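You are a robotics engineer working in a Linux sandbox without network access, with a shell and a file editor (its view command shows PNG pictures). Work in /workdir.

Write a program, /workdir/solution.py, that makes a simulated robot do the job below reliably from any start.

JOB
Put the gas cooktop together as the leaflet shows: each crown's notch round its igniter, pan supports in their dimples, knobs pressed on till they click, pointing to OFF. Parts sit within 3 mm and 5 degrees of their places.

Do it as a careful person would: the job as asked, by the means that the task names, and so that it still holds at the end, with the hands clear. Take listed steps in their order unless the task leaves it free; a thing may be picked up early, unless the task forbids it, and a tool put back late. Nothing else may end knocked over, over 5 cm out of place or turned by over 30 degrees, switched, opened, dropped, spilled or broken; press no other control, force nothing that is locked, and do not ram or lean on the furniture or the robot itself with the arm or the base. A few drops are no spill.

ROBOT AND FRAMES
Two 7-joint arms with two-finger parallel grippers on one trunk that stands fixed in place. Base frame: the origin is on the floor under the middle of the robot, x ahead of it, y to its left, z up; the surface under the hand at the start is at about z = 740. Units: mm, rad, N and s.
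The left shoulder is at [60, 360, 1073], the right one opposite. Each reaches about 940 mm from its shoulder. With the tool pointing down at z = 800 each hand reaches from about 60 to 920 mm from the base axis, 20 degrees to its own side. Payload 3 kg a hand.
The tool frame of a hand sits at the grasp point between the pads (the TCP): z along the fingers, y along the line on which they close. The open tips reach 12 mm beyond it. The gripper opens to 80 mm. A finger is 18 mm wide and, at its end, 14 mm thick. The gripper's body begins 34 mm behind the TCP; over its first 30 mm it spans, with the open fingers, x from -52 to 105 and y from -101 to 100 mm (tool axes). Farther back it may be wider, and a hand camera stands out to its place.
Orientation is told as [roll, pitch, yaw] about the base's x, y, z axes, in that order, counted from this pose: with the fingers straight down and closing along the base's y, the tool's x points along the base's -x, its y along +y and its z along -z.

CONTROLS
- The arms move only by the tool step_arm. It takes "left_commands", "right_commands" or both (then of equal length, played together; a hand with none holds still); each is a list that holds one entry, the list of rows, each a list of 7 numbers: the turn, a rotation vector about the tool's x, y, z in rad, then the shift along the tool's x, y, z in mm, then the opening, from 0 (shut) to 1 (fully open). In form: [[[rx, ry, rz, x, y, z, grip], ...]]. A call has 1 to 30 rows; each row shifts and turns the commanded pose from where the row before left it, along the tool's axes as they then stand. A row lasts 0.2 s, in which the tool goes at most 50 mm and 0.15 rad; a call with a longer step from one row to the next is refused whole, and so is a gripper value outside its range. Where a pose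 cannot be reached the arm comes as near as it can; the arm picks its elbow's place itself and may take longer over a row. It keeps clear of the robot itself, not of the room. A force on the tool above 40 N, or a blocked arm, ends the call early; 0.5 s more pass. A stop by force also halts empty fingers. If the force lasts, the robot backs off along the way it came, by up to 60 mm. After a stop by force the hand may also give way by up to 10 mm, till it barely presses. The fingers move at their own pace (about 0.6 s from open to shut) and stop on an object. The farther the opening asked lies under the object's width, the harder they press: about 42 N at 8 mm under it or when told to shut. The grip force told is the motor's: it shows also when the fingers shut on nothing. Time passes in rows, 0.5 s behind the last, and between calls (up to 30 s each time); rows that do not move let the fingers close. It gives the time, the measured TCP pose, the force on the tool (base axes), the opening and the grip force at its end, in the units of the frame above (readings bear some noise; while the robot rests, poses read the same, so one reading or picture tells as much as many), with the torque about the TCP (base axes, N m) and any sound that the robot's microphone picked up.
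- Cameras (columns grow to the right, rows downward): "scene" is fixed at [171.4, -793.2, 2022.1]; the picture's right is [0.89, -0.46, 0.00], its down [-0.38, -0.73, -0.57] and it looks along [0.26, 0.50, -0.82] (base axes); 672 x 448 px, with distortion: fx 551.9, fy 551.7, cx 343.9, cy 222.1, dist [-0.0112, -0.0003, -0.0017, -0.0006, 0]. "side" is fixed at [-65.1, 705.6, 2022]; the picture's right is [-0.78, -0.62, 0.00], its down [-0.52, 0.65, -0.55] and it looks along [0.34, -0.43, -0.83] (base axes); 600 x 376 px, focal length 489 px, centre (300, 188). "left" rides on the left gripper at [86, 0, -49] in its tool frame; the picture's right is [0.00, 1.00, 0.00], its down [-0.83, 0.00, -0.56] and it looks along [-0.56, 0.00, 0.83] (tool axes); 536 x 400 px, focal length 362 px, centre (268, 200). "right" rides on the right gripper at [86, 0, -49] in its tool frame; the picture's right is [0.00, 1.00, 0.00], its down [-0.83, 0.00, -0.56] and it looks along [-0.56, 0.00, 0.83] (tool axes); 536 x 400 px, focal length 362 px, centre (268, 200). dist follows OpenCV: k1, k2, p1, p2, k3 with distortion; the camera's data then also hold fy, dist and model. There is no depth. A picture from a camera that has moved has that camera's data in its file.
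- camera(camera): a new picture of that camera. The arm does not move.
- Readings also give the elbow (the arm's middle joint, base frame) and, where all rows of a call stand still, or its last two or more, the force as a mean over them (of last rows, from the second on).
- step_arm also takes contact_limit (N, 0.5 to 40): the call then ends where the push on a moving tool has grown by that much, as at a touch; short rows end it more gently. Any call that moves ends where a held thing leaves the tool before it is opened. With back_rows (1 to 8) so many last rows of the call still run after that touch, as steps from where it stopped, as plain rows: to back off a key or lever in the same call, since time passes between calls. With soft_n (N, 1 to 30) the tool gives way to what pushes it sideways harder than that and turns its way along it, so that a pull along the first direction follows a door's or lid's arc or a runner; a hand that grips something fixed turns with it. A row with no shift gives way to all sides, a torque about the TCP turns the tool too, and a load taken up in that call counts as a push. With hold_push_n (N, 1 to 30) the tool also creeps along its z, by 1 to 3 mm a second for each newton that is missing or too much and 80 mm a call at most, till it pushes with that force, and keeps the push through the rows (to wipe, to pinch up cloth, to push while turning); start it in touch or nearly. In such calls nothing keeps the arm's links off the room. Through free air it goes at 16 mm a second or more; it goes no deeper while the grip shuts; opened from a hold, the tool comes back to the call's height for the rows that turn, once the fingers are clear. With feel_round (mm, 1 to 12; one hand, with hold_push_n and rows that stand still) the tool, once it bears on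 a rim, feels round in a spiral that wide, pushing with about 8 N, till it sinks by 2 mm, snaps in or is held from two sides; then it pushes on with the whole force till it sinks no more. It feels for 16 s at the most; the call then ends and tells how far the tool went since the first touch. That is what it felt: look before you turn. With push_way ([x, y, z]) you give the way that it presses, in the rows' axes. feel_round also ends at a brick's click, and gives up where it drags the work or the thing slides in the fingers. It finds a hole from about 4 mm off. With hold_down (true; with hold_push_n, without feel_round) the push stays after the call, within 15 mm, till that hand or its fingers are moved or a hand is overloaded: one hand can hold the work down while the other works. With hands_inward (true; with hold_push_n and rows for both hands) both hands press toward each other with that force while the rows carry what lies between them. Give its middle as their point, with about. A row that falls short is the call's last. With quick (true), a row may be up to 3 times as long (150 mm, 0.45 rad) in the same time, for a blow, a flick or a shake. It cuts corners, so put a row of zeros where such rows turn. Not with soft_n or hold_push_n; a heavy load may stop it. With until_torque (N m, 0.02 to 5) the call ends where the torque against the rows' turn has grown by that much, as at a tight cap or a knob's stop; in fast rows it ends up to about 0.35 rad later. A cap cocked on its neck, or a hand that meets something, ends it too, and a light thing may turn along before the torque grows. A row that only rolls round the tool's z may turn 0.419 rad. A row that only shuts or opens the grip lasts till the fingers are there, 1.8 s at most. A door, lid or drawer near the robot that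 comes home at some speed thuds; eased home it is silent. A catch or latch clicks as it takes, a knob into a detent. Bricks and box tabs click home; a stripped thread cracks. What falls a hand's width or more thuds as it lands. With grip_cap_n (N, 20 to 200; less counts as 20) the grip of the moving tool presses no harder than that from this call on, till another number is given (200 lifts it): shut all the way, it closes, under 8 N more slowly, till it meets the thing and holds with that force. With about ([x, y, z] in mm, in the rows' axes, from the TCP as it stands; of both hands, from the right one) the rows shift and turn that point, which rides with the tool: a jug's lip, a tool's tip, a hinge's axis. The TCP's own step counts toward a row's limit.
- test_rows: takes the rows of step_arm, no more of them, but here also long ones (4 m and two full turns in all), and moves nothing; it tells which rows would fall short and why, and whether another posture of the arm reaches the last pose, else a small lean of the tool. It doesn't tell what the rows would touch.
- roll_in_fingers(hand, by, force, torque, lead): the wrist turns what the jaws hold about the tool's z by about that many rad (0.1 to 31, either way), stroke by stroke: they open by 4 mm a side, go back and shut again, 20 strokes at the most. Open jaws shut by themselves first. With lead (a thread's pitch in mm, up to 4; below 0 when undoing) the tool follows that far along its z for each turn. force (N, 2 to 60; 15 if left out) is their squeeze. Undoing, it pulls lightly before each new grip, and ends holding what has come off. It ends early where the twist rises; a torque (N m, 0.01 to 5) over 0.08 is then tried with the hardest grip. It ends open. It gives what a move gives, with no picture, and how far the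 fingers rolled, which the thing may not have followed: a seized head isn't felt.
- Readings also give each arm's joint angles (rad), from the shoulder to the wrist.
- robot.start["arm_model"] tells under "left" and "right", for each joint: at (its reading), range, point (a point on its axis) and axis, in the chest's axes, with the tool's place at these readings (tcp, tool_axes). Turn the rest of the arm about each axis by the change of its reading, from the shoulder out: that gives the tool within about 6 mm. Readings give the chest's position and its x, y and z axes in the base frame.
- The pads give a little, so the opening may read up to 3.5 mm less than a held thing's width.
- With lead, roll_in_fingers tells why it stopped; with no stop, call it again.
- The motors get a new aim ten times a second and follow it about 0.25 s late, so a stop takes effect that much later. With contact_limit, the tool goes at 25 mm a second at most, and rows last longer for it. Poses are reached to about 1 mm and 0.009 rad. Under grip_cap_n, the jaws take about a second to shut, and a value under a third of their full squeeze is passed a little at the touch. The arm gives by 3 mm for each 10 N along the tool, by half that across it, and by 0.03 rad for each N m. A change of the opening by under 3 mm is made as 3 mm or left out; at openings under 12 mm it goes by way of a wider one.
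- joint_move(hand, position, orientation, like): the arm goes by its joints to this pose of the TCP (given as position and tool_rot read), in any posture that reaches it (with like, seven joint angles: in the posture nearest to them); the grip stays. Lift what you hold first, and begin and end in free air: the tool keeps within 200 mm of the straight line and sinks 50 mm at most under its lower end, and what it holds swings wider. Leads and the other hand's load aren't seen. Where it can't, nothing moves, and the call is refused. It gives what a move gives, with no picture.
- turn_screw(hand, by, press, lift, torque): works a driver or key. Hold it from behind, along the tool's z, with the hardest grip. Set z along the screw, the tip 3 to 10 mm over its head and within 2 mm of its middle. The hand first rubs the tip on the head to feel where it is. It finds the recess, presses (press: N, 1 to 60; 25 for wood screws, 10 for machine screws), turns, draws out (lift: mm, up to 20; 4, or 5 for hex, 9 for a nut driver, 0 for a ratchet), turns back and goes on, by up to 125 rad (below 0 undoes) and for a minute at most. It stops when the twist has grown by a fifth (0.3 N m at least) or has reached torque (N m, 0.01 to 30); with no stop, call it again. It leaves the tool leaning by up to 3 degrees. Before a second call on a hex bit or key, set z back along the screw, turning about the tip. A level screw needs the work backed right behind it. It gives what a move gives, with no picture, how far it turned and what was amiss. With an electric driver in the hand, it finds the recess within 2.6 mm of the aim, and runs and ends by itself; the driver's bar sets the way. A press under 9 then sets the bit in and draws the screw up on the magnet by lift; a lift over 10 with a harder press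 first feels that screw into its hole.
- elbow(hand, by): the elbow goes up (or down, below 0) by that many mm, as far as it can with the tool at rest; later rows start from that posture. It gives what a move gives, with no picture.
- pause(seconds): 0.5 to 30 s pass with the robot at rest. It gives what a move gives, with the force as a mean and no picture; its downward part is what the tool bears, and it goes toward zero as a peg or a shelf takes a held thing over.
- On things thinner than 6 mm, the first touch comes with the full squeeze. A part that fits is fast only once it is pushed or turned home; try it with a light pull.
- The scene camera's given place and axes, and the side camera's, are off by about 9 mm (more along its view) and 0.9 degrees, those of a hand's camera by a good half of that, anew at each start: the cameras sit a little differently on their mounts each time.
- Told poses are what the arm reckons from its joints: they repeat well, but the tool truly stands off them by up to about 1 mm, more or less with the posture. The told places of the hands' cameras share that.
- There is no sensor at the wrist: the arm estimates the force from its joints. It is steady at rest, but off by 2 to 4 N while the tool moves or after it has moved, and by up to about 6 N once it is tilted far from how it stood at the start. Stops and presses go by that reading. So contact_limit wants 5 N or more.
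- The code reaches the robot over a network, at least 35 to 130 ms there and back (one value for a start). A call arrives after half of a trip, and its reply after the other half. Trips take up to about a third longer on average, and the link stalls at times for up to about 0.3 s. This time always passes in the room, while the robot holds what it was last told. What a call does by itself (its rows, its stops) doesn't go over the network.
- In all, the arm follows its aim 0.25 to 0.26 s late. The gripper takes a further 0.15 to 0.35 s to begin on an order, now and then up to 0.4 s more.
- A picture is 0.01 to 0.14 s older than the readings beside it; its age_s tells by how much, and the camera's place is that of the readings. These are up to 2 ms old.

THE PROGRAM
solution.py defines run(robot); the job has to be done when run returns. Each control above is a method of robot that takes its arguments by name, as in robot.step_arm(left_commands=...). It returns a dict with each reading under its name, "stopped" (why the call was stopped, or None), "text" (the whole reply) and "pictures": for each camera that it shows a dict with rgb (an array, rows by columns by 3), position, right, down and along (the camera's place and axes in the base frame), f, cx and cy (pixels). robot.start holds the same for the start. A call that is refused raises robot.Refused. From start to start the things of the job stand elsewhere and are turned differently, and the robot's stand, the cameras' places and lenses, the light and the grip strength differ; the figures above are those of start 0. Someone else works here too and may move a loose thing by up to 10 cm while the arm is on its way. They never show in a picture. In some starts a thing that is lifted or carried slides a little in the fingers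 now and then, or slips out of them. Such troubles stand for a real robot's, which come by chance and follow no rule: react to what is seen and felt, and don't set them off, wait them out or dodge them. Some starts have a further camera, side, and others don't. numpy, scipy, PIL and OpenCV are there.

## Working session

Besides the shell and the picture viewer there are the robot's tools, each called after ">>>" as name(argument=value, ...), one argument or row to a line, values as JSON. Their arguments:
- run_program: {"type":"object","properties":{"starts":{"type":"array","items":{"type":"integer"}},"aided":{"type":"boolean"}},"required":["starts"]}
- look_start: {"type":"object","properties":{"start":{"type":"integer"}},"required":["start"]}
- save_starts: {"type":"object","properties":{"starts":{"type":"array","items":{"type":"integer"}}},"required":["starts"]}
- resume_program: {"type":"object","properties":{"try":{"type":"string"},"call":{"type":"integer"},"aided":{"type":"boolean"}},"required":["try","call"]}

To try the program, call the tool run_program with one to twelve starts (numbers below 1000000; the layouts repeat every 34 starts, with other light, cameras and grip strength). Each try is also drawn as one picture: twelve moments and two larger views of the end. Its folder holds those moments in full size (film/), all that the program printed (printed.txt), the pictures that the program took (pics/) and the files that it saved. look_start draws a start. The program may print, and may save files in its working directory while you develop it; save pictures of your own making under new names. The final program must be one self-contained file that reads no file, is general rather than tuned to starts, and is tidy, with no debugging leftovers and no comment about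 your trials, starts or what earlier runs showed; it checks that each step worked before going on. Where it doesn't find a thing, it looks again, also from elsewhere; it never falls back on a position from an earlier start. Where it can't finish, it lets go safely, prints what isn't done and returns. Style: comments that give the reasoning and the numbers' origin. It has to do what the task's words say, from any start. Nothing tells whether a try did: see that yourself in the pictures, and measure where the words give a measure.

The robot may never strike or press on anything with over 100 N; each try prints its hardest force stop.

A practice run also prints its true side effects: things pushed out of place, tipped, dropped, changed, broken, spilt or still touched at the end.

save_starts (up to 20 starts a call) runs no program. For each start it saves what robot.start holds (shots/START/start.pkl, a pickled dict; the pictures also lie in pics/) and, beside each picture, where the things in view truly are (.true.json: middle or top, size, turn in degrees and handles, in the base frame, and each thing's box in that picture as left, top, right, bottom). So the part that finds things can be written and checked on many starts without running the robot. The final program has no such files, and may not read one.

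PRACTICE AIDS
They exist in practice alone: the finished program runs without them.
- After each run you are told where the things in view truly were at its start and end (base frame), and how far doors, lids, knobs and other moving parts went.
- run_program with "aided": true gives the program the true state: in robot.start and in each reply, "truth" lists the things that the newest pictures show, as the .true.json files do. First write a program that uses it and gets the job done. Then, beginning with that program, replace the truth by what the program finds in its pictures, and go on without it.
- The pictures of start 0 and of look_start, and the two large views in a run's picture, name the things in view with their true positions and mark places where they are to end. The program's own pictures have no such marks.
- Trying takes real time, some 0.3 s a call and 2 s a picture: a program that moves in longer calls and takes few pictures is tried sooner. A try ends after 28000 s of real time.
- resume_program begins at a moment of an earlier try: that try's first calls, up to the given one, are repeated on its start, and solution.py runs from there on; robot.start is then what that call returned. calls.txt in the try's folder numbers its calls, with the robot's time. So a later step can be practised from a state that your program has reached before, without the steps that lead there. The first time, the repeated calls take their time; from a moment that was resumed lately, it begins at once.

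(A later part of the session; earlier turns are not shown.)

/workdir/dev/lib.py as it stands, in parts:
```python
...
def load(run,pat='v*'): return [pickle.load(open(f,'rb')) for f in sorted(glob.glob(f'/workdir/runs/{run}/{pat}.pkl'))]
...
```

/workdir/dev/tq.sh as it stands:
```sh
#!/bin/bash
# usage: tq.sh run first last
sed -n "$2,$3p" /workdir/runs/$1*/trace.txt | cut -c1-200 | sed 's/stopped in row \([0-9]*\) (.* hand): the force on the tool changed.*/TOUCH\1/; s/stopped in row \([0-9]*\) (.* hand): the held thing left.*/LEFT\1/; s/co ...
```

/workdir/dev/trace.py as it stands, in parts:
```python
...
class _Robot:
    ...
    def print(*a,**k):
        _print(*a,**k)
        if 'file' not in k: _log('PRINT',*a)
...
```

```bash
cd /workdir && bash dev/tq.sh 025_start101 296 345; echo; bash dev/tq.sh 025_start101 745 770
```

```text
 336 SEATED far knob [([460,-178,805],-90,0,[792,818])]
 342 #230 take r 20 [681.9,-224.3,1033.7] [0.3,13.8,-7.4] f [-1.3,0.9,0.4] w 49.3 e [281,-382,1312] 
 346 #231 take r 20 [859.9,-258.2,836.6] [0.2,23.8,-100.7] f [-0.6,0.9,1.1] w 49.3 e [381,-378,1130] 
 347 #232 take r 2 [859.9,-258.2,836.8] [0.2,23.8,-100.6] f [-0.8,1.1,1] w 49.3 e [381,-378,1130] 
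 347 LOOK v058 watch
 347 fit refit m0.98 n98 d [-0.1,0,0] rpy[0,0,0] -> [858.9,-258.2,740] 144
 347 fit watch m0.98 n125 d [0,0,0] rpy[0,0,0.6] -> [858.9,-258.2,740] 144.6
 349 #234 close_on r 3 [858.1,-260,836.7] [0.2,23.8,-100.2] f [-0.4,1.3,0.5] w 49.3 e [381,-380,1132] 
 351 #235 close_on r 17 {'cl': 8} [865.3,-261.8,821.9] [1.2,24.6,-100.2] f [0,1.4,1.1] w 49.3 e [383,-378,1115] stopped in row 8 (right hand): the arm was blocked (forear
 351 LOOK v059 close_on
 351 fit refit m0.97 n104 d [-0.2,0.3,0] rpy[0,0,0] -> [858.6,-258,740] 144.6
 352 #237 close_on r 3 [865.4,-261.8,837.2] [1.1,24.6,-100.3] f [-1.4,0.7,1.5] w 49.3 e [382,-378,1124] 
 354 #239 take r 3 [858.3,-260.2,835] [0,24.2,-100.2] f [-1.4,-0.8,1.1] w 49.3 e [381,-379,1130] 
 355 #240 take r 2 [858.3,-260.2,834.9] [0,24.2,-100.2] f [-1.3,-0.8,0.9] w 49.3 e [381,-379,1130] 
 355 LOOK v060 watch
 355 fit refit m0.97 n100 d [-0.1,0,0] rpy[0,0,0] -> [858.8,-258.3,740] 144.6
 355 fit watch m0.98 n124 d [0,0,0] rpy[0,0,0.2] -> [858.8,-258.2,740] 144.8
 356 #242 close_on r 3 [858.6,-259.1,834.8] [-0.1,23.7,-100.3] f [-1.6,-1,1.3] w 49.3 e [381,-378,1129] 
 358 #243 close_on r 16 {'cl': 8} [862.9,-260.5,822.9] [0.9,24.1,-100.2] f [-2.2,-0.4,1.6] w 49.3 e [383,-376,1118] stopped in row 6 (right hand): the arm was blocked (fore
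 358 LOOK v061 close_on
 358 fit refit m0.98 n107 d [-0.3,0.3,0] rpy[0,0,0] -> [858.5,-257.9,740] 144.8
 360 #245 close_on r 3 [862.8,-260.3,834.7] [0.8,24.1,-100.2] f [-2.1,0.8,-0.6] w 49.3 e [382,-377,1126] 
 361 #247 take r 3 [859.5,-259.7,835.9] [0,24.2,-100.1] f [-1.5,1.2,0] w 49.3 e [381,-378,1128] 
 362 #248 take r 2 [859.5,-259.7,836] [0,24.2,-100.1] f [-1.5,1.2,0] w 49.3 e [381,-378,1128] 
 362 LOOK v062 watch
 362 fit refit m0.98 n100 d [0,0.1,0] rpy[0,0,0] -> [858.7,-258.2,740] 144.8
 362 fit watch m0.98 n124 d [0,0,0] rpy[0,0,-0.1] -> [858.7,-258.1,740] 144.7
 364 #250 close_on r 3 [858.1,-260.3,836] [-0.1,23.7,-100.2] f [-1.5,1.4,1.2] w 49.3 e [381,-378,1130] 
 365 #251 close_on r 17 {'cl': 8} [859.4,-260,823] [0.2,23.9,-100.1] f [-2.8,4.1,1.3] w 49.3 e [383,-377,1121] stopped in row 5 (right hand): the arm was blocked (forea
 365 LOOK v063 close_on
 365 fit refit m0.97 n105 d [-0.1,0,0] rpy[0,0,0] -> [858.6,-258.1,740] 144.7
 367 #253 close_on r 3 [859.4,-259.8,836.1] [0.2,23.9,-100.1] f [-0.9,3,-0.2] w 49.3 e [381,-377,1130] 
 372 #255 views_round r 21 [701.4,-323.8,1017.4] [0.2,26.3,7.3] f [-1.1,1.7,0.1] w 49.3 e [328,-392,1257] 
 373 #256 views_round r 2 [701.4,-323.8,1017.3] [0.2,26.3,7.2] f [-1.1,1.7,0.3] w 79.9 e [328,-392,1257] 
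 373 LOOK v064 views_round
 375 #259 views_round r 4 [689.9,-234.5,1018.3] [-0.4,26.1,7.2] f [-0.9,0.9,0.9] w 79.9 e [329,-360,1258] 
 376 #260 views_round r 2 [689.8,-234.4,1018.2] [-0.4,26.1,7.3] f [-1.3,0.9,0.8] w 79.9 e [329,-360,1258] 
 376 LOOK v065 views_round
 376 ROUND knob [859,-258,754] [([859,-258.1,754],0,0.99)] [([859,-258,753],0),([460,-178,805],0)]
 376 PRINT near knob: the knob couldn't be gripped
 384 #263 take r 27 [859,-259.8,834.6] [-0.3,24.3,-97.2] f [-1,0.3,0.8] w 79.9 e [383,-373,1121] 
 386 #264 take r 2 [858.9,-259.8,834.7] [-0.3,24.3,-97.2] f [-1.1,0.4,0.6] w 50 e [383,-373,1121] 
 386 LOOK v066 watch
 386 fit refit m0.98 n97 d [-0.2,0,0] rpy[0,0,0] -> [858.7,-258.1,740] 148
 386 fit refit m0.43 n104 d [0.1,2.7,0] rpy[0,0,0] -> [859.1,-255.4,766] -148
 386 fit watch m0.98 n122 d [0,0,0] rpy[0,0,1] -> [858.7,-258.1,740] 145
 388 #266 close_on r 3 [858.6,-259.3,835.3] [0.2,23.9,-99.8] f [-2.5,0.2,-0.1] w 50 e [381,-373,1131] 
 390 #267 close_on r 16 {'cl': 8} [866,-261.6,819.2] [1.7,24.6,-99.6] f [0.1,0.6,2.1] w 50 e [384,-372,1116] stopped in row 8 (right hand): the arm was blocked (forearm
 390 LOOK v067 close_on
 390 fit refit m0.98 n109 d [0.3,0,0] rpy[0,0,0] -> [859,-258.1,740] 145

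 806 PRINT near knob: the knob couldn't be gripped
 814 #583 take r 24 [857.8,-259.7,834.6] [-0.1,23.8,-99] f [-0.9,2.1,-1.1] w 79.9 e [380,-331,1129] 
 815 #584 take r 2 [857.8,-259.8,834.6] [-0.1,23.8,-99] f [-0.9,2,-1.1] w 50 e [380,-331,1129] 
 815 LOOK v146 watch
 815 fit refit m0.99 n97 d [-0.3,-0.4,0] rpy[0,0,0] -> [858.7,-258.2,740] 146
 815 fit refit m0.43 n106 d [0.1,2.2,0] rpy[0,0,0] -> [859.2,-255.6,766] -146
 815 fit watch m0.98 n124 d [0,0,0] rpy[0,0,0.4] -> [858.7,-258.2,740] 144.4
 817 #586 close_on r 3 [858.8,-259.2,834.5] [0,24.3,-100.5] f [-0.5,2.4,-1] w 50 e [380,-331,1132] 
 820 #587 close_on r 16 {'cl': 8} [859.4,-260.2,779.4] [-0.1,23.8,-100.5] f [-1.7,1.8,1] w 50 e [385,-333,1090] stopped in row 13 (right hand): the arm was blocked (for
 820 LOOK v147 close_on
 820 fit refit m0.76 n152 d [0,0.5,0] rpy[0,0,0] -> [858.8,-257.8,740] 144.4
 821 #589 close_on r 4 [858.7,-260.4,834.4] [-0.1,23.8,-100.5] f [-1.7,1.4,0.8] w 50 e [380,-331,1132] 
 823 #591 take r 3 [859,-259.5,835.5] [-0.1,23.8,-100.5] f [-1.5,1.9,0.5] w 50 e [380,-331,1132] 
 824 #592 take r 2 [859.1,-259.5,835.5] [-0.1,23.8,-100.5] f [-1.5,2,0.5] w 50 e [380,-331,1132] 
 824 LOOK v148 watch
 824 fit refit m0.97 n98 d [0.1,0,0] rpy[0,0,0] -> [858.9,-258.2,740] 144.4
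 824 fit refit m0.43 n105 d [0.8,2.6,0] rpy[0,0,0] -> [859.6,-255.6,766] -144.4
 824 fit watch m0.98 n124 d [0,0,0] rpy[0,0,0.3] -> [858.9,-258.2,740] 144.6
 826 #594 close_on r 3 [859,-259.6,835.5] [0,24.4,-100.4] f [-1.3,1.8,1] w 50 e [380,-331,1132] 
 830 #595 close_on r 16 {'cl': 8} [865.1,-260.4,781.7] [1.5,24.4,-100.2] f [-1,2,1.1] w 50 e [385,-334,1086] 
 830 LOOK v149 close_on
 830 fit refit m0.70 n137 d [-0.1,0.2,0] rpy[0,0,0] -> [858.8,-258,740] 144.6
 831 #597 close_on r 4 [859.4,-259.4,819.7] [0.2,23.8,-100.5] f [-0.3,1.1,1.4] w 50 e [381,-331,1123] 
 831 PRINT near knob: the right arm was stopped: it fell short
 836 #599 views_round r 22 [340.7,-601,1058.8] [0.2,-0.1,0.1] f [0.1,-0.4,-0.1] w 50 e [-68,-378,1373] 
 840 #601 views_round l 13 [422,79.6,1018.2] [-0.1,26.3,-30.2] f [1.2,-0.2,0.9] w 20.7 e [152,311,1382] 
```

```bash
cd /workdir && bash dev/tq.sh 025_start91 383 520
```

```text
 425 SEATED near knob [([400,-228,805],-89,0,[792,818])]
 429 #304 views_round r 18 [338,-601.2,1059] [0.4,0.2,-0.3] f [-0.1,1.1,1.3] w 49.3 e [48,-240,1376] 
 432 #306 views_round l 13 [470.8,28.6,1018.5] [0.2,26.4,-32.4] f [0.6,-0.9,1.2] w 20.8 e [205,279,1354] 
 435 #307 views_round l 2 [470.5,28.6,1018.6] [0.2,26.4,-32.4] f [0.6,-0.8,1.3] w 79.7 e [205,279,1354] 
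 435 LOOK v075 views_round
 435 fit plate_in m0.96 n253 d [0,-0.1,-0.4] rpy[0,0,0] -> [454.7,-85.2,789.6] -0.1
 435 fit seen_home m0.28 n76 d [0.8,0.2,0] rpy[-0.1,0.1,0] -> [455.8,110.1,809.6] -40.1
 436 #310 views_round l 5 [534.7,131.8,1018] [-0.2,26.4,-32.1] f [0.3,-0.2,1] w 79.7 e [215,304,1355] 
 437 #311 views_round l 2 [534.6,131.5,1018.1] [-0.2,26.4,-32.1] f [0.2,-0.1,1] w 79.7 e [215,304,1355] 
 437 LOOK v076 views_round
 437 fit plate_in m1.00 n213 d [0.1,-0.1,-0.2] rpy[0,0,0] -> [454.8,-85.1,789.8] -0.1
 437 fit seen_home m0.47 n81 d [0.7,-0.5,0.3] rpy[0.2,0,0] -> [455.9,109.4,810.2] -40.1
 439 #314 views_round l 4 [502.4,79.6,1018] [-0.2,25.9,-32.5] f [0.8,-0.7,2] w 79.7 e [206,293,1357] 
 440 #315 views_round l 2 [502.5,79.7,1017.9] [-0.3,25.9,-32.5] f [0.8,-1.1,1.7] w 79.7 e [207,293,1357] 
 440 LOOK v077 views_round
 440 fit plate_in m1.00 n245 d [0.2,0,-0.3] rpy[0,0,0] -> [454.9,-85.1,789.7] -0.1
 440 fit seen_home m0.16 n80 d [0.7,-0.4,0.7] rpy[0.1,0.1,0] -> [455.9,109.6,810.3] -40.1
 443 #318 views_round l 12 [339.5,475.1,1062.1] [0.3,0,0.1] f [1,0.1,1.9] w 79.7 e [-113,337,1349] 
 447 #320 views_round r 14 [534.8,-102,1016.3] [-0.5,26.1,34.7] f [-0.6,1.4,1.4] w 49.3 e [160,-169,1319] 
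 448 #321 views_round r 2 [534.7,-102,1016.4] [-0.5,26,34.7] f [-0.6,1.3,1.5] w 80 e [160,-169,1319] 
 448 LOOK v078 views_round
 448 fit plate_in m0.98 n215 d [0.8,0.4,-0.4] rpy[0,0,0.1] -> [455.5,-84.6,789.6] 0
 448 fit seen_home m0.23 n62 d [-0.5,-0.1,0.3] rpy[0,-0.1,0] -> [455,-84.7,809.9] 40
 450 #323 ELBOW r 0 [535.1,-102.8,1017] [-0.5,26,34.7] f [0,-0.4,2] w 80 e [184,-224,1343] by 57 [-2,-0.4,2.5,1.8,0.1,1.5,-0.2] 
 451 #325 views_round r 5 [465.6,-3.5,1018.1] [0.1,26.2,34.9] f [0.3,0,2] w 80 e [155,-200,1342] 
 452 #326 views_round r 2 [465.6,-3.4,1018] [0.1,26.2,34.9] f [0.2,-0.1,2] w 80 e [155,-200,1342] 
 452 LOOK v079 views_round
 452 fit plate_in m0.96 n227 d [0.6,0.8,-0.3] rpy[0,0,0.1] -> [455.2,-84.2,789.7] 0
 452 fit seen_home m0.61 n62 d [-0.1,-0.6,0.4] rpy[0.2,0.1,0] -> [455.1,-84.8,810.1] 40
 456 #329 views_round r 16 [339.4,-601.2,1062] [-0.2,0.4,0.2] f [0,1.1,0.9] w 80 e [-136,-554,1249] 
 460 #331 views_round l 13 [469.5,29.3,1017.8] [0.2,26.3,-32.5] f [0.2,-0.6,1.9] w 79.7 e [205,280,1355] 
 460 #332 views_round l 2 [469.5,29.4,1017.8] [0.2,26.3,-32.4] f [0.1,-0.5,1.7] w 79.7 e [205,280,1355] 
 460 LOOK v080 views_round
 460 fit plate_in m0.96 n253 d [0.1,-0.1,-0.3] rpy[0,0,0] -> [454.8,-85.1,789.7] -0.1
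 460 fit seen_home m0.68 n749 d [1,0.5,-1.3] rpy[0.1,-0.1,0.1] -> [456.2,110.4,788.4] 90
 464 #335 views_round l 13 [339.5,474.9,1058.4] [-0.2,0,-0.1] f [1,-1.2,0.7] w 79.7 e [-112,338,1350] 
 465 #336 ELBOW r 0 [339.4,-600.1,1061.9] [-0.2,0.5,0.2] f [-1.8,-0.5,1.8] w 80 e [-121,-479,1317] by 137 [-2.9,0.9,2.3,2.6,-0.7,1.3,-0.2] 
 469 #338 views_round r 14 [537.3,-103.5,1019.3] [-0.2,26,34.7] f [-0.2,-0.8,1.5] w 80 e [171,-193,1331] 
 470 #339 views_round r 2 [537.3,-103.9,1019.5] [-0.3,26,34.6] f [-0.3,-0.8,1.5] w 80 e [171,-193,1331] 
 470 LOOK v081 views_round
 470 fit plate_in m1.00 n220 d [0.9,0.6,-0.5] rpy[0,0,0.2] -> [455.6,-84.4,789.5] 0.1
 470 fit seen_home m0.75 n740 d [-0.7,-0.2,-0.8] rpy[0.2,-0.2,-0.6] -> [454.9,-84.7,788.7] -0.5
 471 #341 ELBOW r 0 [537,-104.3,1019.7] [-0.3,26,34.6] f [-1.9,0.1,1.8] w 80 e [183,-220,1341] by 45 [-2,-0.4,2.4,1.7,0.2,1.6,-0.3] 
 475 #343 take r 14 [338.5,-599.4,1058.9] [0.2,0,-0.3] f [-0.2,0.9,1.7] w 80 e [-138,-549,1251] 
 478 #345 take l 12 [457,110,895.5] [0.1,-0.2,-39.9] f [0.4,-0.1,1.2] w 79.7 e [152,309,1382] 
 479 #346 take l 2 [456.9,110.1,895.5] [0.1,-0.2,-39.8] f [0.1,-0.2,1.2] w 79.7 e [152,309,1382] 
 479 LOOK v082 watch
 479 fit refit m0.71 n183 d [-0.1,0.3,0] rpy[0,0,0] -> [455.9,109.8,810.2] -40.1
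 479 fit refit m0.26 n178 d [1,-2.3,0] rpy[0,0,0] -> [457,107.3,821.2] 40.1
 480 #348 close_on l 3 [457,110,895.5] [0,0.3,-40.3] f [-0.4,-1.1,0.2] w 79.7 e [153,309,1382] 
 484 #349 close_on l 16 {'cl': 8} [455.1,108.8,825.8] [0.1,-0.2,-40.3] f [1.7,0,1.2] w 79.7 e [205,292,1357] 
 484 LOOK v083 close_on
 484 fit refit m0.66 n100 d [-0.1,-0.3,0] rpy[0,0,0] -> [455.7,109.5,810.2] -40.1
 485 #351 close_on l 3 {'cl': 8} [455.9,109.7,825.9] [-0.3,0.1,-40] f [0.2,-0.7,1.6] w 79.7 e [206,292,1357] 
 487 #352 clasp l 2 [455.8,109.6,825.9] [-0.3,0.1,-40.1] f [0.2,-1.1,1.9] w 71.4 e [206,292,1357] 
 487 TOOK large cap left c4.1 [455.9,109.8,825.7] [-40.1,0,0] direct
 490 #354 line_up l 7 [455.1,109.2,845.6] [0.2,0.1,-40] f [1.1,0.7,-4.5] w 71.4 e [190,297,1366] 
 490 LOOK v084 line_up
 490 fit check_hold m0.67 n79 d [0.1,0.1,0.2] rpy[-0.1,-0.1,0] -> [455.3,109.4,830.1] -40
 490 hold [0,0.2,15.5] part [455.3,109.4,830.1] rpy[0.3,0,-40] [([455,110,836],-176,0,[830,843])]
 490 fit plate_in m0.98 n129 d [-0.1,0.1,0] rpy[0,0,0] -> [454.6,-84.9,790] -0.1
 491 #356 line_up l 3 [454.2,110.6,839.7] [-0.3,0.1,-40] f [0.7,-0.7,-4.1] w 71.4 e [194,297,1364] 
 493 #357 put_home l 9 {'cl': 6} [455.4,109.6,827.1] [0.2,0.1,-40.1] f [1.1,0.5,-1.1] w 71.4 e [205,292,1358] TOUCH8
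 494 #358 let_go l 2 [455.5,109.7,826.1] [0.2,0.2,-40.1] f [0.8,1,0.5] w 80 e [205,292,1357] 
 496 #359 let_go l 6 [455.4,109.9,881] [0.2,0.2,-40.1] f [1.4,-0.1,1] w 80 e [163,306,1378] 
 496 LOOK v085 inspect
 496 fit plate_in m0.87 n164 d [-0.1,0.1,0] rpy[0,0,0] -> [454.6,-85,790] -0.1
 496 fit seen_home m0.74 n197 d [0.8,-0.2,0.2] rpy[0.1,0.1,0] -> [455.7,109.8,810.2] -40.1
 496 SEATED large cap [([456,110,816],-176,0,[810,822])]
 498 #362 take l 8 [494.4,110.6,905.6] [-0.1,-0.2,0.1] f [-0.7,1,1] w 80 e [169,306,1376] 
 500 #363 take l 2 [494.4,110.6,905.6] [-0.1,-0.2,0.1] f [-0.7,0.9,1.1] w 20.5 e [169,306,1376] 
 500 LOOK v086 watch
 500 fit refit m0.95 n783 d [-0.8,0.2,0] rpy[0,0,0] -> [454.9,110.2,789.6] 90.1
 502 #365 close_on l 3 [493.8,109.5,906.6] [0.2,0.2,0.1] f [1.3,-0.3,0.6] w 20.5 e [169,306,1376] 
 506 #366 close_on l 17 {'cl': 8} [494.3,109.8,835.3] [-0.1,-0.1,0.1] f [2,0.2,2] w 20.5 e [216,289,1351] 
 506 LOOK v087 close_on
 506 fit refit m0.82 n496 d [-0.2,0.1,0] rpy[0,0,0] -> [454.7,110.3,789.6] 90
 507 #368 close_on l 3 {'cl': 8} [493.5,110.2,836.3] [-0.1,-0.1,0.1] f [2.7,-0.4,1] w 20.5 e [215,289,1352] 
 508 #369 clasp l 2 [493.5,110.1,836.3] [0,-0.1,0.1] f [2.4,-0.1,1.1] w 4.8 e [215,289,1352] 
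 508 TOOK pan support over the large burner left c8.1 [493.9,110.2,836.2] [0.1,0,0] direct
 510 #371 line_up l 5 [493.9,109.7,857.6] [-0.1,0.1,0.1] f [2,0.8,-3.7] w 4.8 e [201,295,1360] 
 510 LOOK v088 line_up
 510 fit check_hold m0.92 n475 d [-0.4,0,0.3] rpy[0,0.1,0.1] -> [454.6,109.8,811.4] 90.1
 510 hold [39.2,0.2,46.3] part [454.6,109.8,811.4] rpy[0.3,0.1,90.1] []
 510 fit plate_in m0.99 n80 d [-0.5,0,0] rpy[0,0,0] -> [454.1,-85,790] -0.1
 511 #373 line_up l 3 [493.6,110.5,851.5] [-0.1,-0.1,-0.4] f [0.8,-0.3,-1.2] w 4.8 e [205,294,1358] 
 514 #374 put_home l 10 {'cl': 6} [493.9,109,836.2] [0.4,-0.2,-0.1] f [-0.5,-0.1,-0.2] w 4.8 e [215,288,1351] TOUCH9
 515 #375 let_go l 2 [493.9,109,836.3] [0.4,-0.2,-0.1] f [-0.5,0.1,3] w 20.8 e [215,288,1351] 
 517 #376 let_go l 6 [493.6,109.7,891] [0.4,-0.2,-0.1] f [0,-0.2,0.8] w 20.8 e [178,302,1372] 
 517 LOOK v089 inspect
 517 fit plate_in m0.98 n90 d [-0.6,0.3,0] rpy[0,0,-0.1] -> [454.1,-84.8,790] -0.2
 517 fit seen_home m0.95 n785 d [0.4,-0.7,-0.4] rpy[0,-0.1,0.1] -> [455.1,109.5,789.7] 89.9
 517 SEATED pan support over the large burner [([455,109,812],90,0,[790,834])]
 519 #379 views_round l 8 [470.4,30.2,1018.4] [-0.3,26,-32.3] f [0.9,0.3,-0.4] w 20.8 e [200,277,1356] 
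 521 #380 views_round l 2 [470.2,30.3,1018.5] [-0.3,26,-32.3] f [0.8,0.2,-0.5] w 80 e [200,277,1356] 
 521 LOOK v090 views_round
 521 fit plate_in m0.95 n255 d [0,0.1,-0.3] rpy[0,0,0] -> [454.7,-84.9,789.7] -0.1
 521 fit seen_home m0.23 n78 d [0.6,0.2,0.4] rpy[0,0.1,0] -> [455.7,110.3,810.1] -40.1
 522 #383 views_round l 5 [534.7,130.8,1018.4] [0.3,26.4,-32.1] f [-0.8,-0.8,1.6] w 80 e [213,299,1355] 
 524 #384 views_round l 2 [534.5,130.5,1018.5] [0.3,26.4,-32.1] f [-0.9,-1.1,1.7] w 80 e [213,299,1355] 
 524 LOOK v091 views_round
 524 fit plate_in m1.00 n211 d [-0.3,0.1,-0.2] rpy[0,0,0] -> [454.3,-85,789.8] -0.1
 524 fit seen_home m0.46 n79 d [0.6,-0.3,0.5] rpy[0.1,0.1,0] -> [455.4,109.8,810.3] -40.1
 525 #387 views_round l 4 [502.3,80.5,1017.7] [-0.1,25.9,-32.3] f [0.6,-0.6,2.5] w 80 e [204,289,1357] 
 526 #388 views_round l 2 [502.3,80.5,1017.7] [-0.1,26,-32.4] f [0.9,-0.5,2.3] w 80 e [204,289,1357] 
 526 LOOK v092 views_round
 526 fit plate_in m0.99 n244 d [0.2,0.1,-0.1] rpy[0,0,0] -> [454.8,-85,789.9] -0.1
 526 fit seen_home m0.17 n80 d [0.5,0.2,0.6] rpy[0,0.1,0] -> [455.7,110.2,810.5] -40.1
 529 #391 views_round l 12 [340.2,474.7,1061.1] [0.1,0,-0.1] f [2.5,0.5,2.4] w 80 e [-115,349,1349] 
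 530 #392 ELBOW r 0 [338.7,-599,1058.7] [0.2,0,-0.2] f [0.2,0.7,2] w 80 e [-123,-481,1315] by 136 [-2.9,0.9,2.3,2.6,-0.7,1.3,-0.1] 
 534 #394 views_round r 14 [534.5,-103.1,1016.8] [-0.1,26.2,34.7] f [-2.1,1,1] w 80 e [169,-190,1330] 
 535 #395 views_round r 2 [534.5,-103.5,1017.1] [-0.1,26.1,34.7] f [-2.2,0.7,1.1] w 80 e [169,-191,1330] 
 535 LOOK v093 views_round
 535 fit plate_in m0.99 n217 d [0.6,0.6,-0.4] rpy[0,0,0.1] -> [455.3,-84.5,789.6] 0
 535 fit seen_home m0.25 n63 d [-0.5,-0.3,0.4] rpy[0.1,-0.1,0] -> [454.9,-84.8,810] 40
 536 #397 ELBOW r 0 [535,-103.6,1017.2] [-0.1,26.2,34.7] f [-0.7,1.5,0.4] w 80 e [185,-225,1343] by 46 [-2,-0.4,2.5,1.8,0.2,1.5,-0.2] 
 538 #399 views_round r 5 [465.6,-4.4,1017.7] [0.2,26.3,34.9] f [-0.9,1.9,0.9] w 80 e [154,-199,1341] 
 539 #400 views_round r 2 [465.7,-4.5,1017.8] [0.2,26.3,34.9] f [-1,1.9,1.1] w 80 e [154,-199,1341] 
 539 LOOK v094 views_round
 539 fit plate_in m0.96 n225 d [0.6,0.5,-0.4] rpy[0,0,0.1] -> [455.3,-84.6,789.6] 0
 539 fit seen_home m0.58 n63 d [-0.2,-0.6,0.5] rpy[0.1,0,0] -> [455,-85.2,810.1] 40
 543 #403 views_round r 16 [340.4,-600.1,1061.6] [-0.1,-0.2,0.1] f [-0.4,-0.1,1.6] w 80 e [-137,-551,1249] 
 546 #405 views_round l 13 [469.9,29.6,1017.4] [0,26.5,-32.4] f [-1.1,-0.1,0.6] w 80 e [203,277,1355] 
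 547 #406 views_round l 2 [469.9,29.8,1017.5] [0,26.5,-32.4] f [-1.2,-0.2,0.6] w 80 e [203,277,1355] 
 547 LOOK v095 views_round
 547 fit plate_in m0.97 n255 d [0.4,0.1,-0.3] rpy[0,0,0] -> [455.1,-85,789.7] -0.1
 547 fit seen_home m0.70 n752 d [0.6,-0.3,-1.2] rpy[0.1,0,0] -> [456,109.8,788.4] 89.9
 550 #409 views_round l 13 [338.7,474.3,1058.8] [-0.2,0,0.3] f [0.9,-0.6,1] w 80 e [-116,346,1348] 
 552 #410 ELBOW r 0 [340.9,-599.3,1061.4] [-0.1,-0.1,0.1] f [0,-0.2,2.1] w 80 e [-122,-480,1316] by 136 [-2.9,0.9,2.3,2.6,-0.7,1.3,-0.1] 
 555 #412 views_round r 14 [534.4,-103.3,1017.1] [0.3,26.2,34.9] f [-1.1,0,2.2] w 80 e [169,-191,1330] 
 556 #413 views_round r 2 [534.2,-103.4,1017] [0.3,26.1,34.8] f [-1,-0.1,2.5] w 80 e [169,-191,1330] 
 556 LOOK v096 views_round
 556 fit plate_in m0.99 n218 d [0.8,0.3,-0.5] rpy[0,0,0.2] -> [455.5,-84.7,789.5] 0.1
 556 fit seen_home m0.77 n760 d [-0.7,-0.2,-0.8] rpy[0.1,-0.2,-0.6] -> [454.8,-85,788.7] -0.5
 557 #415 ELBOW r 0 [534.1,-103.2,1017.7] [0.2,26.2,34.8] f [-1.5,-0.4,1.4] w 80 e [186,-228,1344] by 46 [-2.1,-0.4,2.5,1.8,0.1,1.5,-0.2] 
 561 #417 withdraw r 14 [340.6,-600.8,1061.3] [-0.2,0,0] f [0.1,0.5,0.3] w 80 e [-136,-551,1251] 
 562 #419 withdraw l 3 [340.4,474.9,1060.1] [0.2,-0.3,-0.2] f [0.9,0.2,1.5] w 80 e [-115,347,1348] 
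 562 PRINT Not done: large cap,pan support over the large burner
```

```bash
cd /workdir && grep -h -o "blocked (.*" runs/*/trace.txt | cut -c1-120 | sort | uniq -c | sort -rn | head; grep -l "blocked" runs/*/trace.txt; ls runs/025_start101 | grep -v pkl; grep -n "blocked" runs/025_start101/calls.txt | head -3; grep -n blocked runs/025_start91/trace.txt | cut -c1-300
```

```text
     72 blocked (forearm on something outside); the commanded pose is now the measured one
runs/019_start46/trace.txt
runs/021_start56/trace.txt
runs/025_start101/trace.txt
runs/025_start91/trace.txt
calls.txt
film
film.png
pics
printed.txt
solution.py
trace.txt
309:  362  #248 close_on r 16 {'contact_limit': 8} [832.8, -322.0, 825.9] [0.3, 0.1, -6.6] f [-1.8, -1.7, 2.3] w 49.3 e [375.0, -374.0, 1157.0]  stopped in row 3 (right hand): the arm was blocked; the commanded pose is now the measured one
319:  368  #256 close_on r 17 {'contact_limit': 8} [833.3, -322.3, 825.5] [-0.4, 0.0, -6.6] f [0.1, 0.3, 1.7] w 49.3 e [376.0, -373.0, 1156.0]  stopped in row 4 (right hand): the arm was blocked; the commanded pose is now the measured one
329:  374  #264 close_on r 16 {'contact_limit': 8} [832.9, -322.6, 822.5] [0.0, 0.0, -6.4] f [-1.1, 0.7, 2.0] w 49.3 e [376.0, -374.0, 1155.0]  stopped in row 4 (right hand): the arm was blocked; the commanded pose is now the measured one
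348:  394  #280 close_on r 17 {'contact_limit': 8} [833.2, -322.1, 817.8] [0.2, 0.1, -16.5] f [-2.4, -1.2, 2.2] w 49.9 e [376.0, -368.0, 1154.0]  stopped in row 5 (right hand): the arm was blocked; the commanded pose is now the measured one
```

View /workdir/runs/025_start101/film.png

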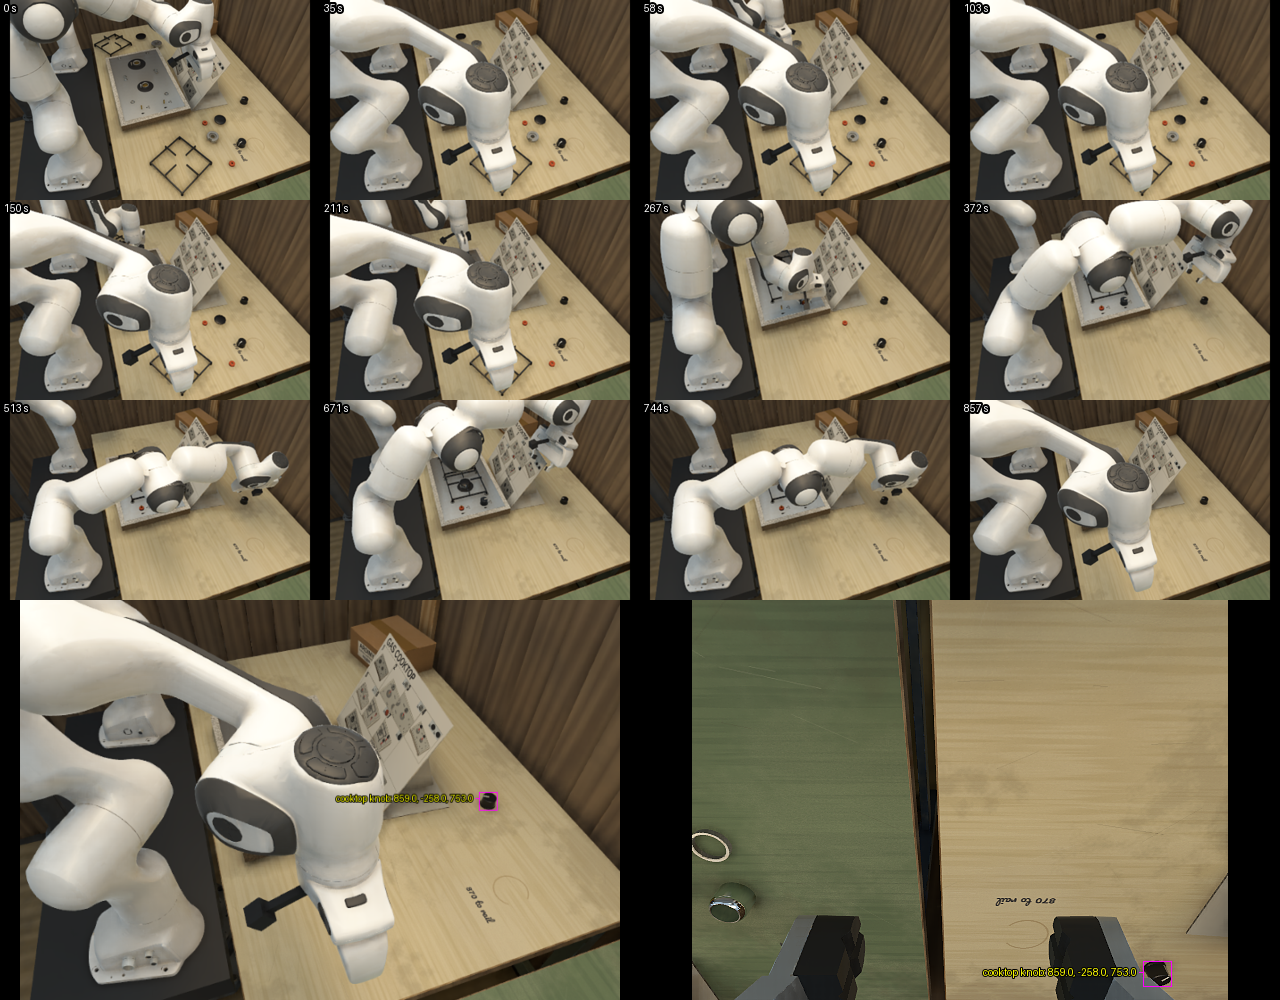

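```bash
cd /workdir && ls runs/025_start101/film runs/025_start101/pics | head -30; cat runs/025_start101/printed.txt | tail -5; grep SURVEY runs/025_start101/trace.txt runs/025_start91/trace.txt; grep -h "blocked" runs/019_start46/trace.txt runs/021_start56/trace.txt | cut -c1-220 | head -8; python -c "
import pickle,numpy as np
s=pickle.load(open('shots/0/start.pkl','rb')) if __import__('os').path.exists('shots/0/start.pkl') else None
import glob
f=sorted(glob.glob('shots/*/start.pkl'))[0]; s=pickle.load(open(f,'rb')); print(f)
for side in ('left','right'):
    print(side); 
    for k,v in s['arm_model'][side].items(): print(' ',k,np.round(v,3).tolist())
"
```

```text
runs/025_start101/film:
00_0s.png
01_35s.png
02_58s.png
03_103s.png
04_150s.png
05_211s.png
06_267s.png
07_372s.png
08_513s.png
09_671s.png
10_744s.png
11_857s.png

runs/025_start101/pics:
000_left.json
000_left.png
000_right.json
000_right.png
000_scene.json
000_scene.png
000_side.json
000_side.png
006_right.json
006_right.png
011_right.json
011_right.png
015_right.json
015_right.png
018_right.json
near knob: the knob couldn't be gripped
near knob: the knob couldn't be gripped
near knob: the right arm was stopped: it fell short
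Not done: near knob
time 857 real 783 cpu 88 calls 620 pics 153
runs/025_start101/trace.txt:   58 SURVEY leaflet [598.3, -22.4, 740.0] rpy[-0.0, -0.0, -4.3] 
runs/025_start91/trace.txt:   58 SURVEY leaflet [664.9, 3.6, 740.0] rpy[0.0, -0.0, -11.6] 
  435  #251 hand_over l 19  [429.4, 97.8, 1039.4] [-87.2, -43.0, 0.1] f [-3.6, 5.3, -0.1] w 80.0  stopped in row 6 (left hand): the arm was blocked; the commanded pose is now the measured one
  435 PRINT spoil large cap the left arm was stopped: stopped in row 6 (left hand): the arm was blocked; the commanded pose is now the measured one
  438  #254 hand_over l 15  [428.0, 97.6, 1040.9] [-87.1, -42.9, 0.0] f [-3.9, 5.0, -0.8] w 80.0  stopped in row 2 (left hand): the arm was blocked; the commanded pose is now the measured one
  438 PRINT large cap: the left arm was stopped: stopped in row 2 (left hand): the arm was blocked; the commanded pose is now the measured one
  440  #257 hand_over l 15  [424.5, 86.0, 1041.5] [-87.0, -42.1, 0.1] f [-4.5, 5.1, -0.7] w 80.0  stopped in row 2 (left hand): the arm was blocked; the commanded pose is now the measured one
  440 PRINT large cap: the left arm was stopped: stopped in row 2 (left hand): the arm was blocked; the commanded pose is now the measured one
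  443  #260 hand_over l 15  [420.4, 96.4, 1043.3] [-84.7, -40.8, 0.0] f [-3.8, 5.1, -0.4] w 80.0  stopped in row 2 (left hand): the arm was blocked; the commanded pose is now the measured one
  443 PRINT large cap: the left arm was stopped: stopped in row 2 (left hand): the arm was blocked; the commanded pose is now the measured one
shots/0/start.pkl
left
  at [0.177, -0.246, 0.138, 2.515, 0.044, 0.871, 0.282]
  range [[-2.862, 2.862], [-1.728, 1.728], [-2.862, 2.862], [0.105, 3.037], [-2.862, 2.862], [-0.576, 3.124], [-3.648, 2.077]]
  point [[60.0, 360.0, 0.0], [60.0, 360.0, 0.0], [-15.7, 373.5, 306.5], [60.3, 348.4, 326.4], [392.4, 248.3, 142.1], [392.4, 248.3, 142.1], [477.0, 223.7, 35.1]]
  axis [[0.0, 0.0, -1.0], [0.176, 0.984, 0.0], [0.24, -0.043, -0.97], [0.306, 0.952, 0.034], [-0.735, 0.213, 0.644], [0.279, 0.96, 0.0], [-0.0, 0.0, 1.0]]Traceback (most recent call last):
  File "<string>", line 8, in <module>
    for k,v in s['arm_model'][side].items(): print(' ',k,np.round(v,3).tolist())
                                                         ~~~~~~~~^^^^^
    return _wrapfunc(a, 'round', decimals=decimals, out=out)
    return _wrapit(obj, method, *args, **kwds)
    result = getattr(arr, method)(*args, **kwds)
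numpy._core._exceptions._UFuncOutputCastingError: Cannot cast ufunc 'multiply' output from dtype('float64') to dtype('bool') with casting rule 'same_kind'
```

```bash
cd /workdir && python -c "
import cv2,numpy as np
a=[cv2.imread('runs/025_start101/film/'+f) for f in ('08_513s.png','10_744s.png','07_372s.png','02_58s.png')]
print(a[0].shape)
im=np.vstack([np.hstack(a[:2]),np.hstack(a[2:])]); cv2.imwrite('v/m.png',im)
"; sed -n 296,345p runs/025_start91/trace.txt | cut -c1-170 | head -60; python - <<'E'
import pickle,numpy as np
s=pickle.load(open('/workdir/shots/0/start.pkl','rb'))
for side in ('left','right'):
    for k,v in s['arm_model'][side].items(): print(side,k,v)
E
```

```text
(400, 640, 3)
  350  #239 put_home r 18 {'contact_limit': 30} [510.1, -227.9, 814.6] [-0.2, 0.1, 100.2] f [0.2, 0.5, 1.6] w 33.3 e [243.0, -396.0, 1341.0] snap stopped in row 13 (right
  351  #240 let_go r 2  [510.2, -227.9, 814.6] [-0.2, 0.1, 100.2] f [0.0, 0.6, 0.6] w 49.3 e [243.0, -396.0, 1341.0]  
  353  #241 let_go r 6  [510.9, -227.5, 868.8] [-0.2, 0.1, 100.2] f [-0.2, 1.5, 1.7] w 49.3 e [197.0, -380.0, 1369.0]  
  353  LOOK v059 inspect
  353     fit plate_in m0.84 n148 d [0.8, 0.4, -0.0] rpy[-0.0, -0.0, 0.2] -> [455.5, -84.6, 790.0] 0.1
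  353     fit seen_home m0.94 n173 d [-0.1, -0.1, 0.1] rpy[0.2, -0.1, -0.0] -> [510.5, -227.7, 792.1] 0.0
  353 SEATED far knob [([510.0, -228.0, 805.0], -90.0, 0, [792.0, 818.0])]
  359  #244 take r 23  [833.6, -321.9, 831.1] [-0.2, 0.4, -6.1] f [-0.3, -0.4, 1.4] w 49.3 e [375.0, -373.0, 1157.0]  
  360  #245 take r 2  [833.6, -322.0, 831.4] [-0.2, 0.4, -6.1] f [-0.4, -0.7, 1.4] w 49.3 e [375.0, -373.0, 1157.0]  
  360  LOOK v060 watch
  360     fit refit m0.76 n123 d [-0.7, -0.2, -0.0] rpy[0.0, -0.0, 0.0] -> [833.1, -321.7, 740.0] -126.0
  360     fit watch m0.82 n154 d [-0.0, 0.0, -0.0] rpy[0.0, -0.0, -0.5] -> [833.1, -321.7, 740.0] -126.5
  361  #247 close_on r 3  [833.5, -322.1, 831.4] [0.3, 0.1, -6.6] f [0.1, 1.8, 0.3] w 49.3 e [375.0, -374.0, 1159.0]  
  362  #248 close_on r 16 {'contact_limit': 8} [832.8, -322.0, 825.9] [0.3, 0.1, -6.6] f [-1.8, -1.7, 2.3] w 49.3 e [375.0, -374.0, 1157.0]  stopped in row 3 (right hand)
  362  LOOK v061 close_on
  362     fit refit m0.75 n129 d [0.1, -0.1, -0.0] rpy[-0.0, -0.0, 0.0] -> [833.2, -321.8, 740.0] -126.5
  363  #250 close_on r 3  [832.9, -322.2, 831.5] [0.3, 0.1, -6.6] f [-2.0, 0.0, 1.7] w 49.3 e [375.0, -374.0, 1160.0]  
  365  #252 take r 3  [832.8, -322.0, 832.7] [0.3, 0.1, -6.6] f [-1.9, -0.1, 1.5] w 49.3 e [374.0, -374.0, 1161.0]  
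  366  #253 take r 2  [832.8, -322.0, 832.6] [0.3, 0.1, -6.6] f [-1.8, -0.1, 1.4] w 49.3 e [374.0, -374.0, 1161.0]  
  366  LOOK v062 watch
  366     fit refit m0.76 n123 d [-0.0, -0.2, -0.0] rpy[-0.0, -0.0, 0.0] -> [833.1, -321.9, 740.0] -126.5
  366     fit watch m0.81 n153 d [-0.0, -0.0, -0.0] rpy[0.0, -0.0, -0.3] -> [833.1, -321.9, 740.0] -126.8
  367  #255 close_on r 3  [833.4, -321.8, 833.1] [-0.4, -0.1, -6.6] f [-1.4, -0.5, 1.4] w 49.3 e [374.0, -373.0, 1160.0]  
  368  #256 close_on r 17 {'contact_limit': 8} [833.3, -322.3, 825.5] [-0.4, 0.0, -6.6] f [0.1, 0.3, 1.7] w 49.3 e [376.0, -373.0, 1156.0]  stopped in row 4 (right hand):
  368  LOOK v063 close_on
  368     fit refit m0.72 n130 d [0.0, 0.1, -0.0] rpy[-0.0, -0.0, 0.0] -> [833.1, -321.9, 740.0] -126.8
  369  #258 close_on r 3  [833.3, -322.4, 833.7] [-0.4, -0.1, -6.6] f [0.7, -0.2, 1.0] w 49.3 e [374.0, -373.0, 1161.0]  
  371  #260 take r 3  [833.9, -321.5, 833.3] [0.1, 0.0, -6.9] f [0.5, 0.6, 1.7] w 49.3 e [375.0, -373.0, 1160.0]  
  372  #261 take r 2  [833.9, -321.6, 833.2] [0.1, 0.0, -6.9] f [0.6, 0.7, 1.7] w 49.3 e [375.0, -373.0, 1160.0]  
  372  LOOK v064 watch
  372     fit refit m0.76 n124 d [0.2, -0.0, -0.0] rpy[0.0, -0.0, 0.0] -> [833.2, -321.9, 740.0] -126.8
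  372     fit watch m0.80 n153 d [0.0, -0.0, -0.0] rpy[0.0, -0.0, 0.2] -> [833.2, -322.0, 740.0] -126.6
  373  #263 close_on r 3  [833.4, -322.3, 832.3] [0.1, 0.0, -6.4] f [0.0, -0.9, 1.0] w 49.3 e [374.0, -374.0, 1160.0]  
  374  #264 close_on r 16 {'contact_limit': 8} [832.9, -322.6, 822.5] [0.0, 0.0, -6.4] f [-1.1, 0.7, 2.0] w 49.3 e [376.0, -374.0, 1155.0]  stopped in row 4 (right hand):
  374  LOOK v065 close_on
  374     fit refit m0.71 n134 d [-0.2, 0.0, -0.0] rpy[0.0, -0.0, 0.0] -> [833.0, -321.9, 740.0] -126.6
  376  #266 close_on r 3  [833.0, -322.4, 833.8] [0.1, 0.0, -6.4] f [0.1, -0.1, 0.6] w 49.3 e [374.0, -374.0, 1161.0]  
  379  #268 views_round r 12  [701.3, -374.6, 1017.7] [-0.2, 26.1, 2.6] f [-0.7, 2.1, 2.3] w 49.3 e [322.0, -390.0, 1266.0]  
  380  #269 views_round r 2  [701.1, -374.5, 1018.1] [0.0, 26.3, 2.7] f [-0.2, 0.8, 0.4] w 80.0 e [322.0, -390.0, 1265.0]  
  380  LOOK v066 views_round
  382  #272 views_round r 5  [696.9, -282.1, 1017.9] [0.0, 26.3, 2.7] f [-0.7, -0.4, 1.4] w 80.0 e [325.0, -360.0, 1265.0]  
  383  #273 views_round r 2  [696.8, -282.1, 1017.8] [0.0, 26.3, 2.7] f [-0.7, -0.4, 1.1] w 80.0 e [325.0, -360.0, 1264.0]  
  383  LOOK v067 views_round
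  383 ROUND knob [833.0, -322.0, 754.0] [([833.4, -321.6, 754.0], 0.0, 0.94)] [([833.0, -322.0, 753.0], 0), ([510.0, -228.0, 805.0], 0)]
  383 PRINT near knob: the knob couldn't be gripped
  390  #276 take r 22  [833.8, -320.9, 833.2] [-0.2, -0.1, -15.8] f [-0.8, 0.7, 1.8] w 80.0 e [374.0, -367.0, 1161.0]  
  392  #277 take r 2  [833.7, -320.9, 833.1] [-0.2, -0.1, -15.8] f [-0.9, 0.6, 1.7] w 49.9 e [374.0, -367.0, 1161.0]  
  392  LOOK v068 watch
  392     fit refit m0.76 n125 d [-0.4, -0.2, -0.0] rpy[-0.0, -0.0, -0.0] -> [833.0, -321.7, 740.0] -126.0
  392     fit refit m0.31 n132 d [-3.2, 0.6, -0.0] rpy[0.0, -0.0, 0.0] -> [830.2, -321.0, 766.0] 126.0
left at [0.1768, -0.24574, 0.13806, 2.51467, 0.04381, 0.87074, 0.28187]
left range [[-2.86234, 2.86234], [-1.72788, 1.72788], [-2.86234, 2.86234], [0.10472, 3.03687], [-2.86234, 2.86234], [-0.57596, 3.12414], [-3.64774, 2.07694]]
left point [[60.0, 360.0, 0.0], [60.0, 360.0, 0.0], [-15.7, 373.5, 306.5], [60.3, 348.4, 326.4], [392.4, 248.3, 142.1], [392.4, 248.3, 142.1], [477.0, 223.7, 35.1]]
left axis [[0.0, 0.0, -1.0], [0.1758, 0.9844, 0.0], [0.2396, -0.0428, -0.9699], [0.3055, 0.9516, 0.0335], [-0.7347, 0.2132, 0.6441], [0.2787, 0.9604, 0.0], [-0.0003, 0.0001, 1.0]]
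left slides [False, False, False, False, False, False, False]
left tcp [477.0, 223.7, -64.9]
left tool_axes [[-1.0, 0.0006, -0.0003], [0.0006, 1.0, -0.0001], [0.0003, -0.0001, -1.0]]
right at [0.15272, -0.16616, 0.09809, 2.40384, 0.02164, 0.90216, 0.23649]
right range [[-2.86234, 2.86234], [-1.72788, 1.72788], [-2.86234, 2.86234], [0.10472, 3.03687], [-2.86234, 2.86234], [-0.57596, 3.12414], [-3.64774, 2.07694]]
right point [[60.0, -360.0, 0.0], [60.0, -360.0, 0.0], [8.4, -367.9, 311.7], [87.2, -347.6, 325.2], [429.6, -263.3, 152.3], [429.6, -263.3, 152.3], [515.2, -242.6, 45.3]]
right axis [[0.0, 0.0, 1.0], [-0.1521, 0.9884, 0.0], [-0.1634, -0.0251, 0.9862], [-0.2468, 0.9689, -0.0162], [0.7634, 0.1841, -0.6191], [-0.2339, 0.9723, 0.0007], [0.0009, 0.001, -1.0]]
right slides [False, False, False, False, False, False, False]
right tcp [515.3, -242.6, -54.7]
right tool_axes [[-1.0, 0.0004, -0.0009], [0.0004, 1.0, 0.001], [0.0009, 0.001, -1.0]]
```

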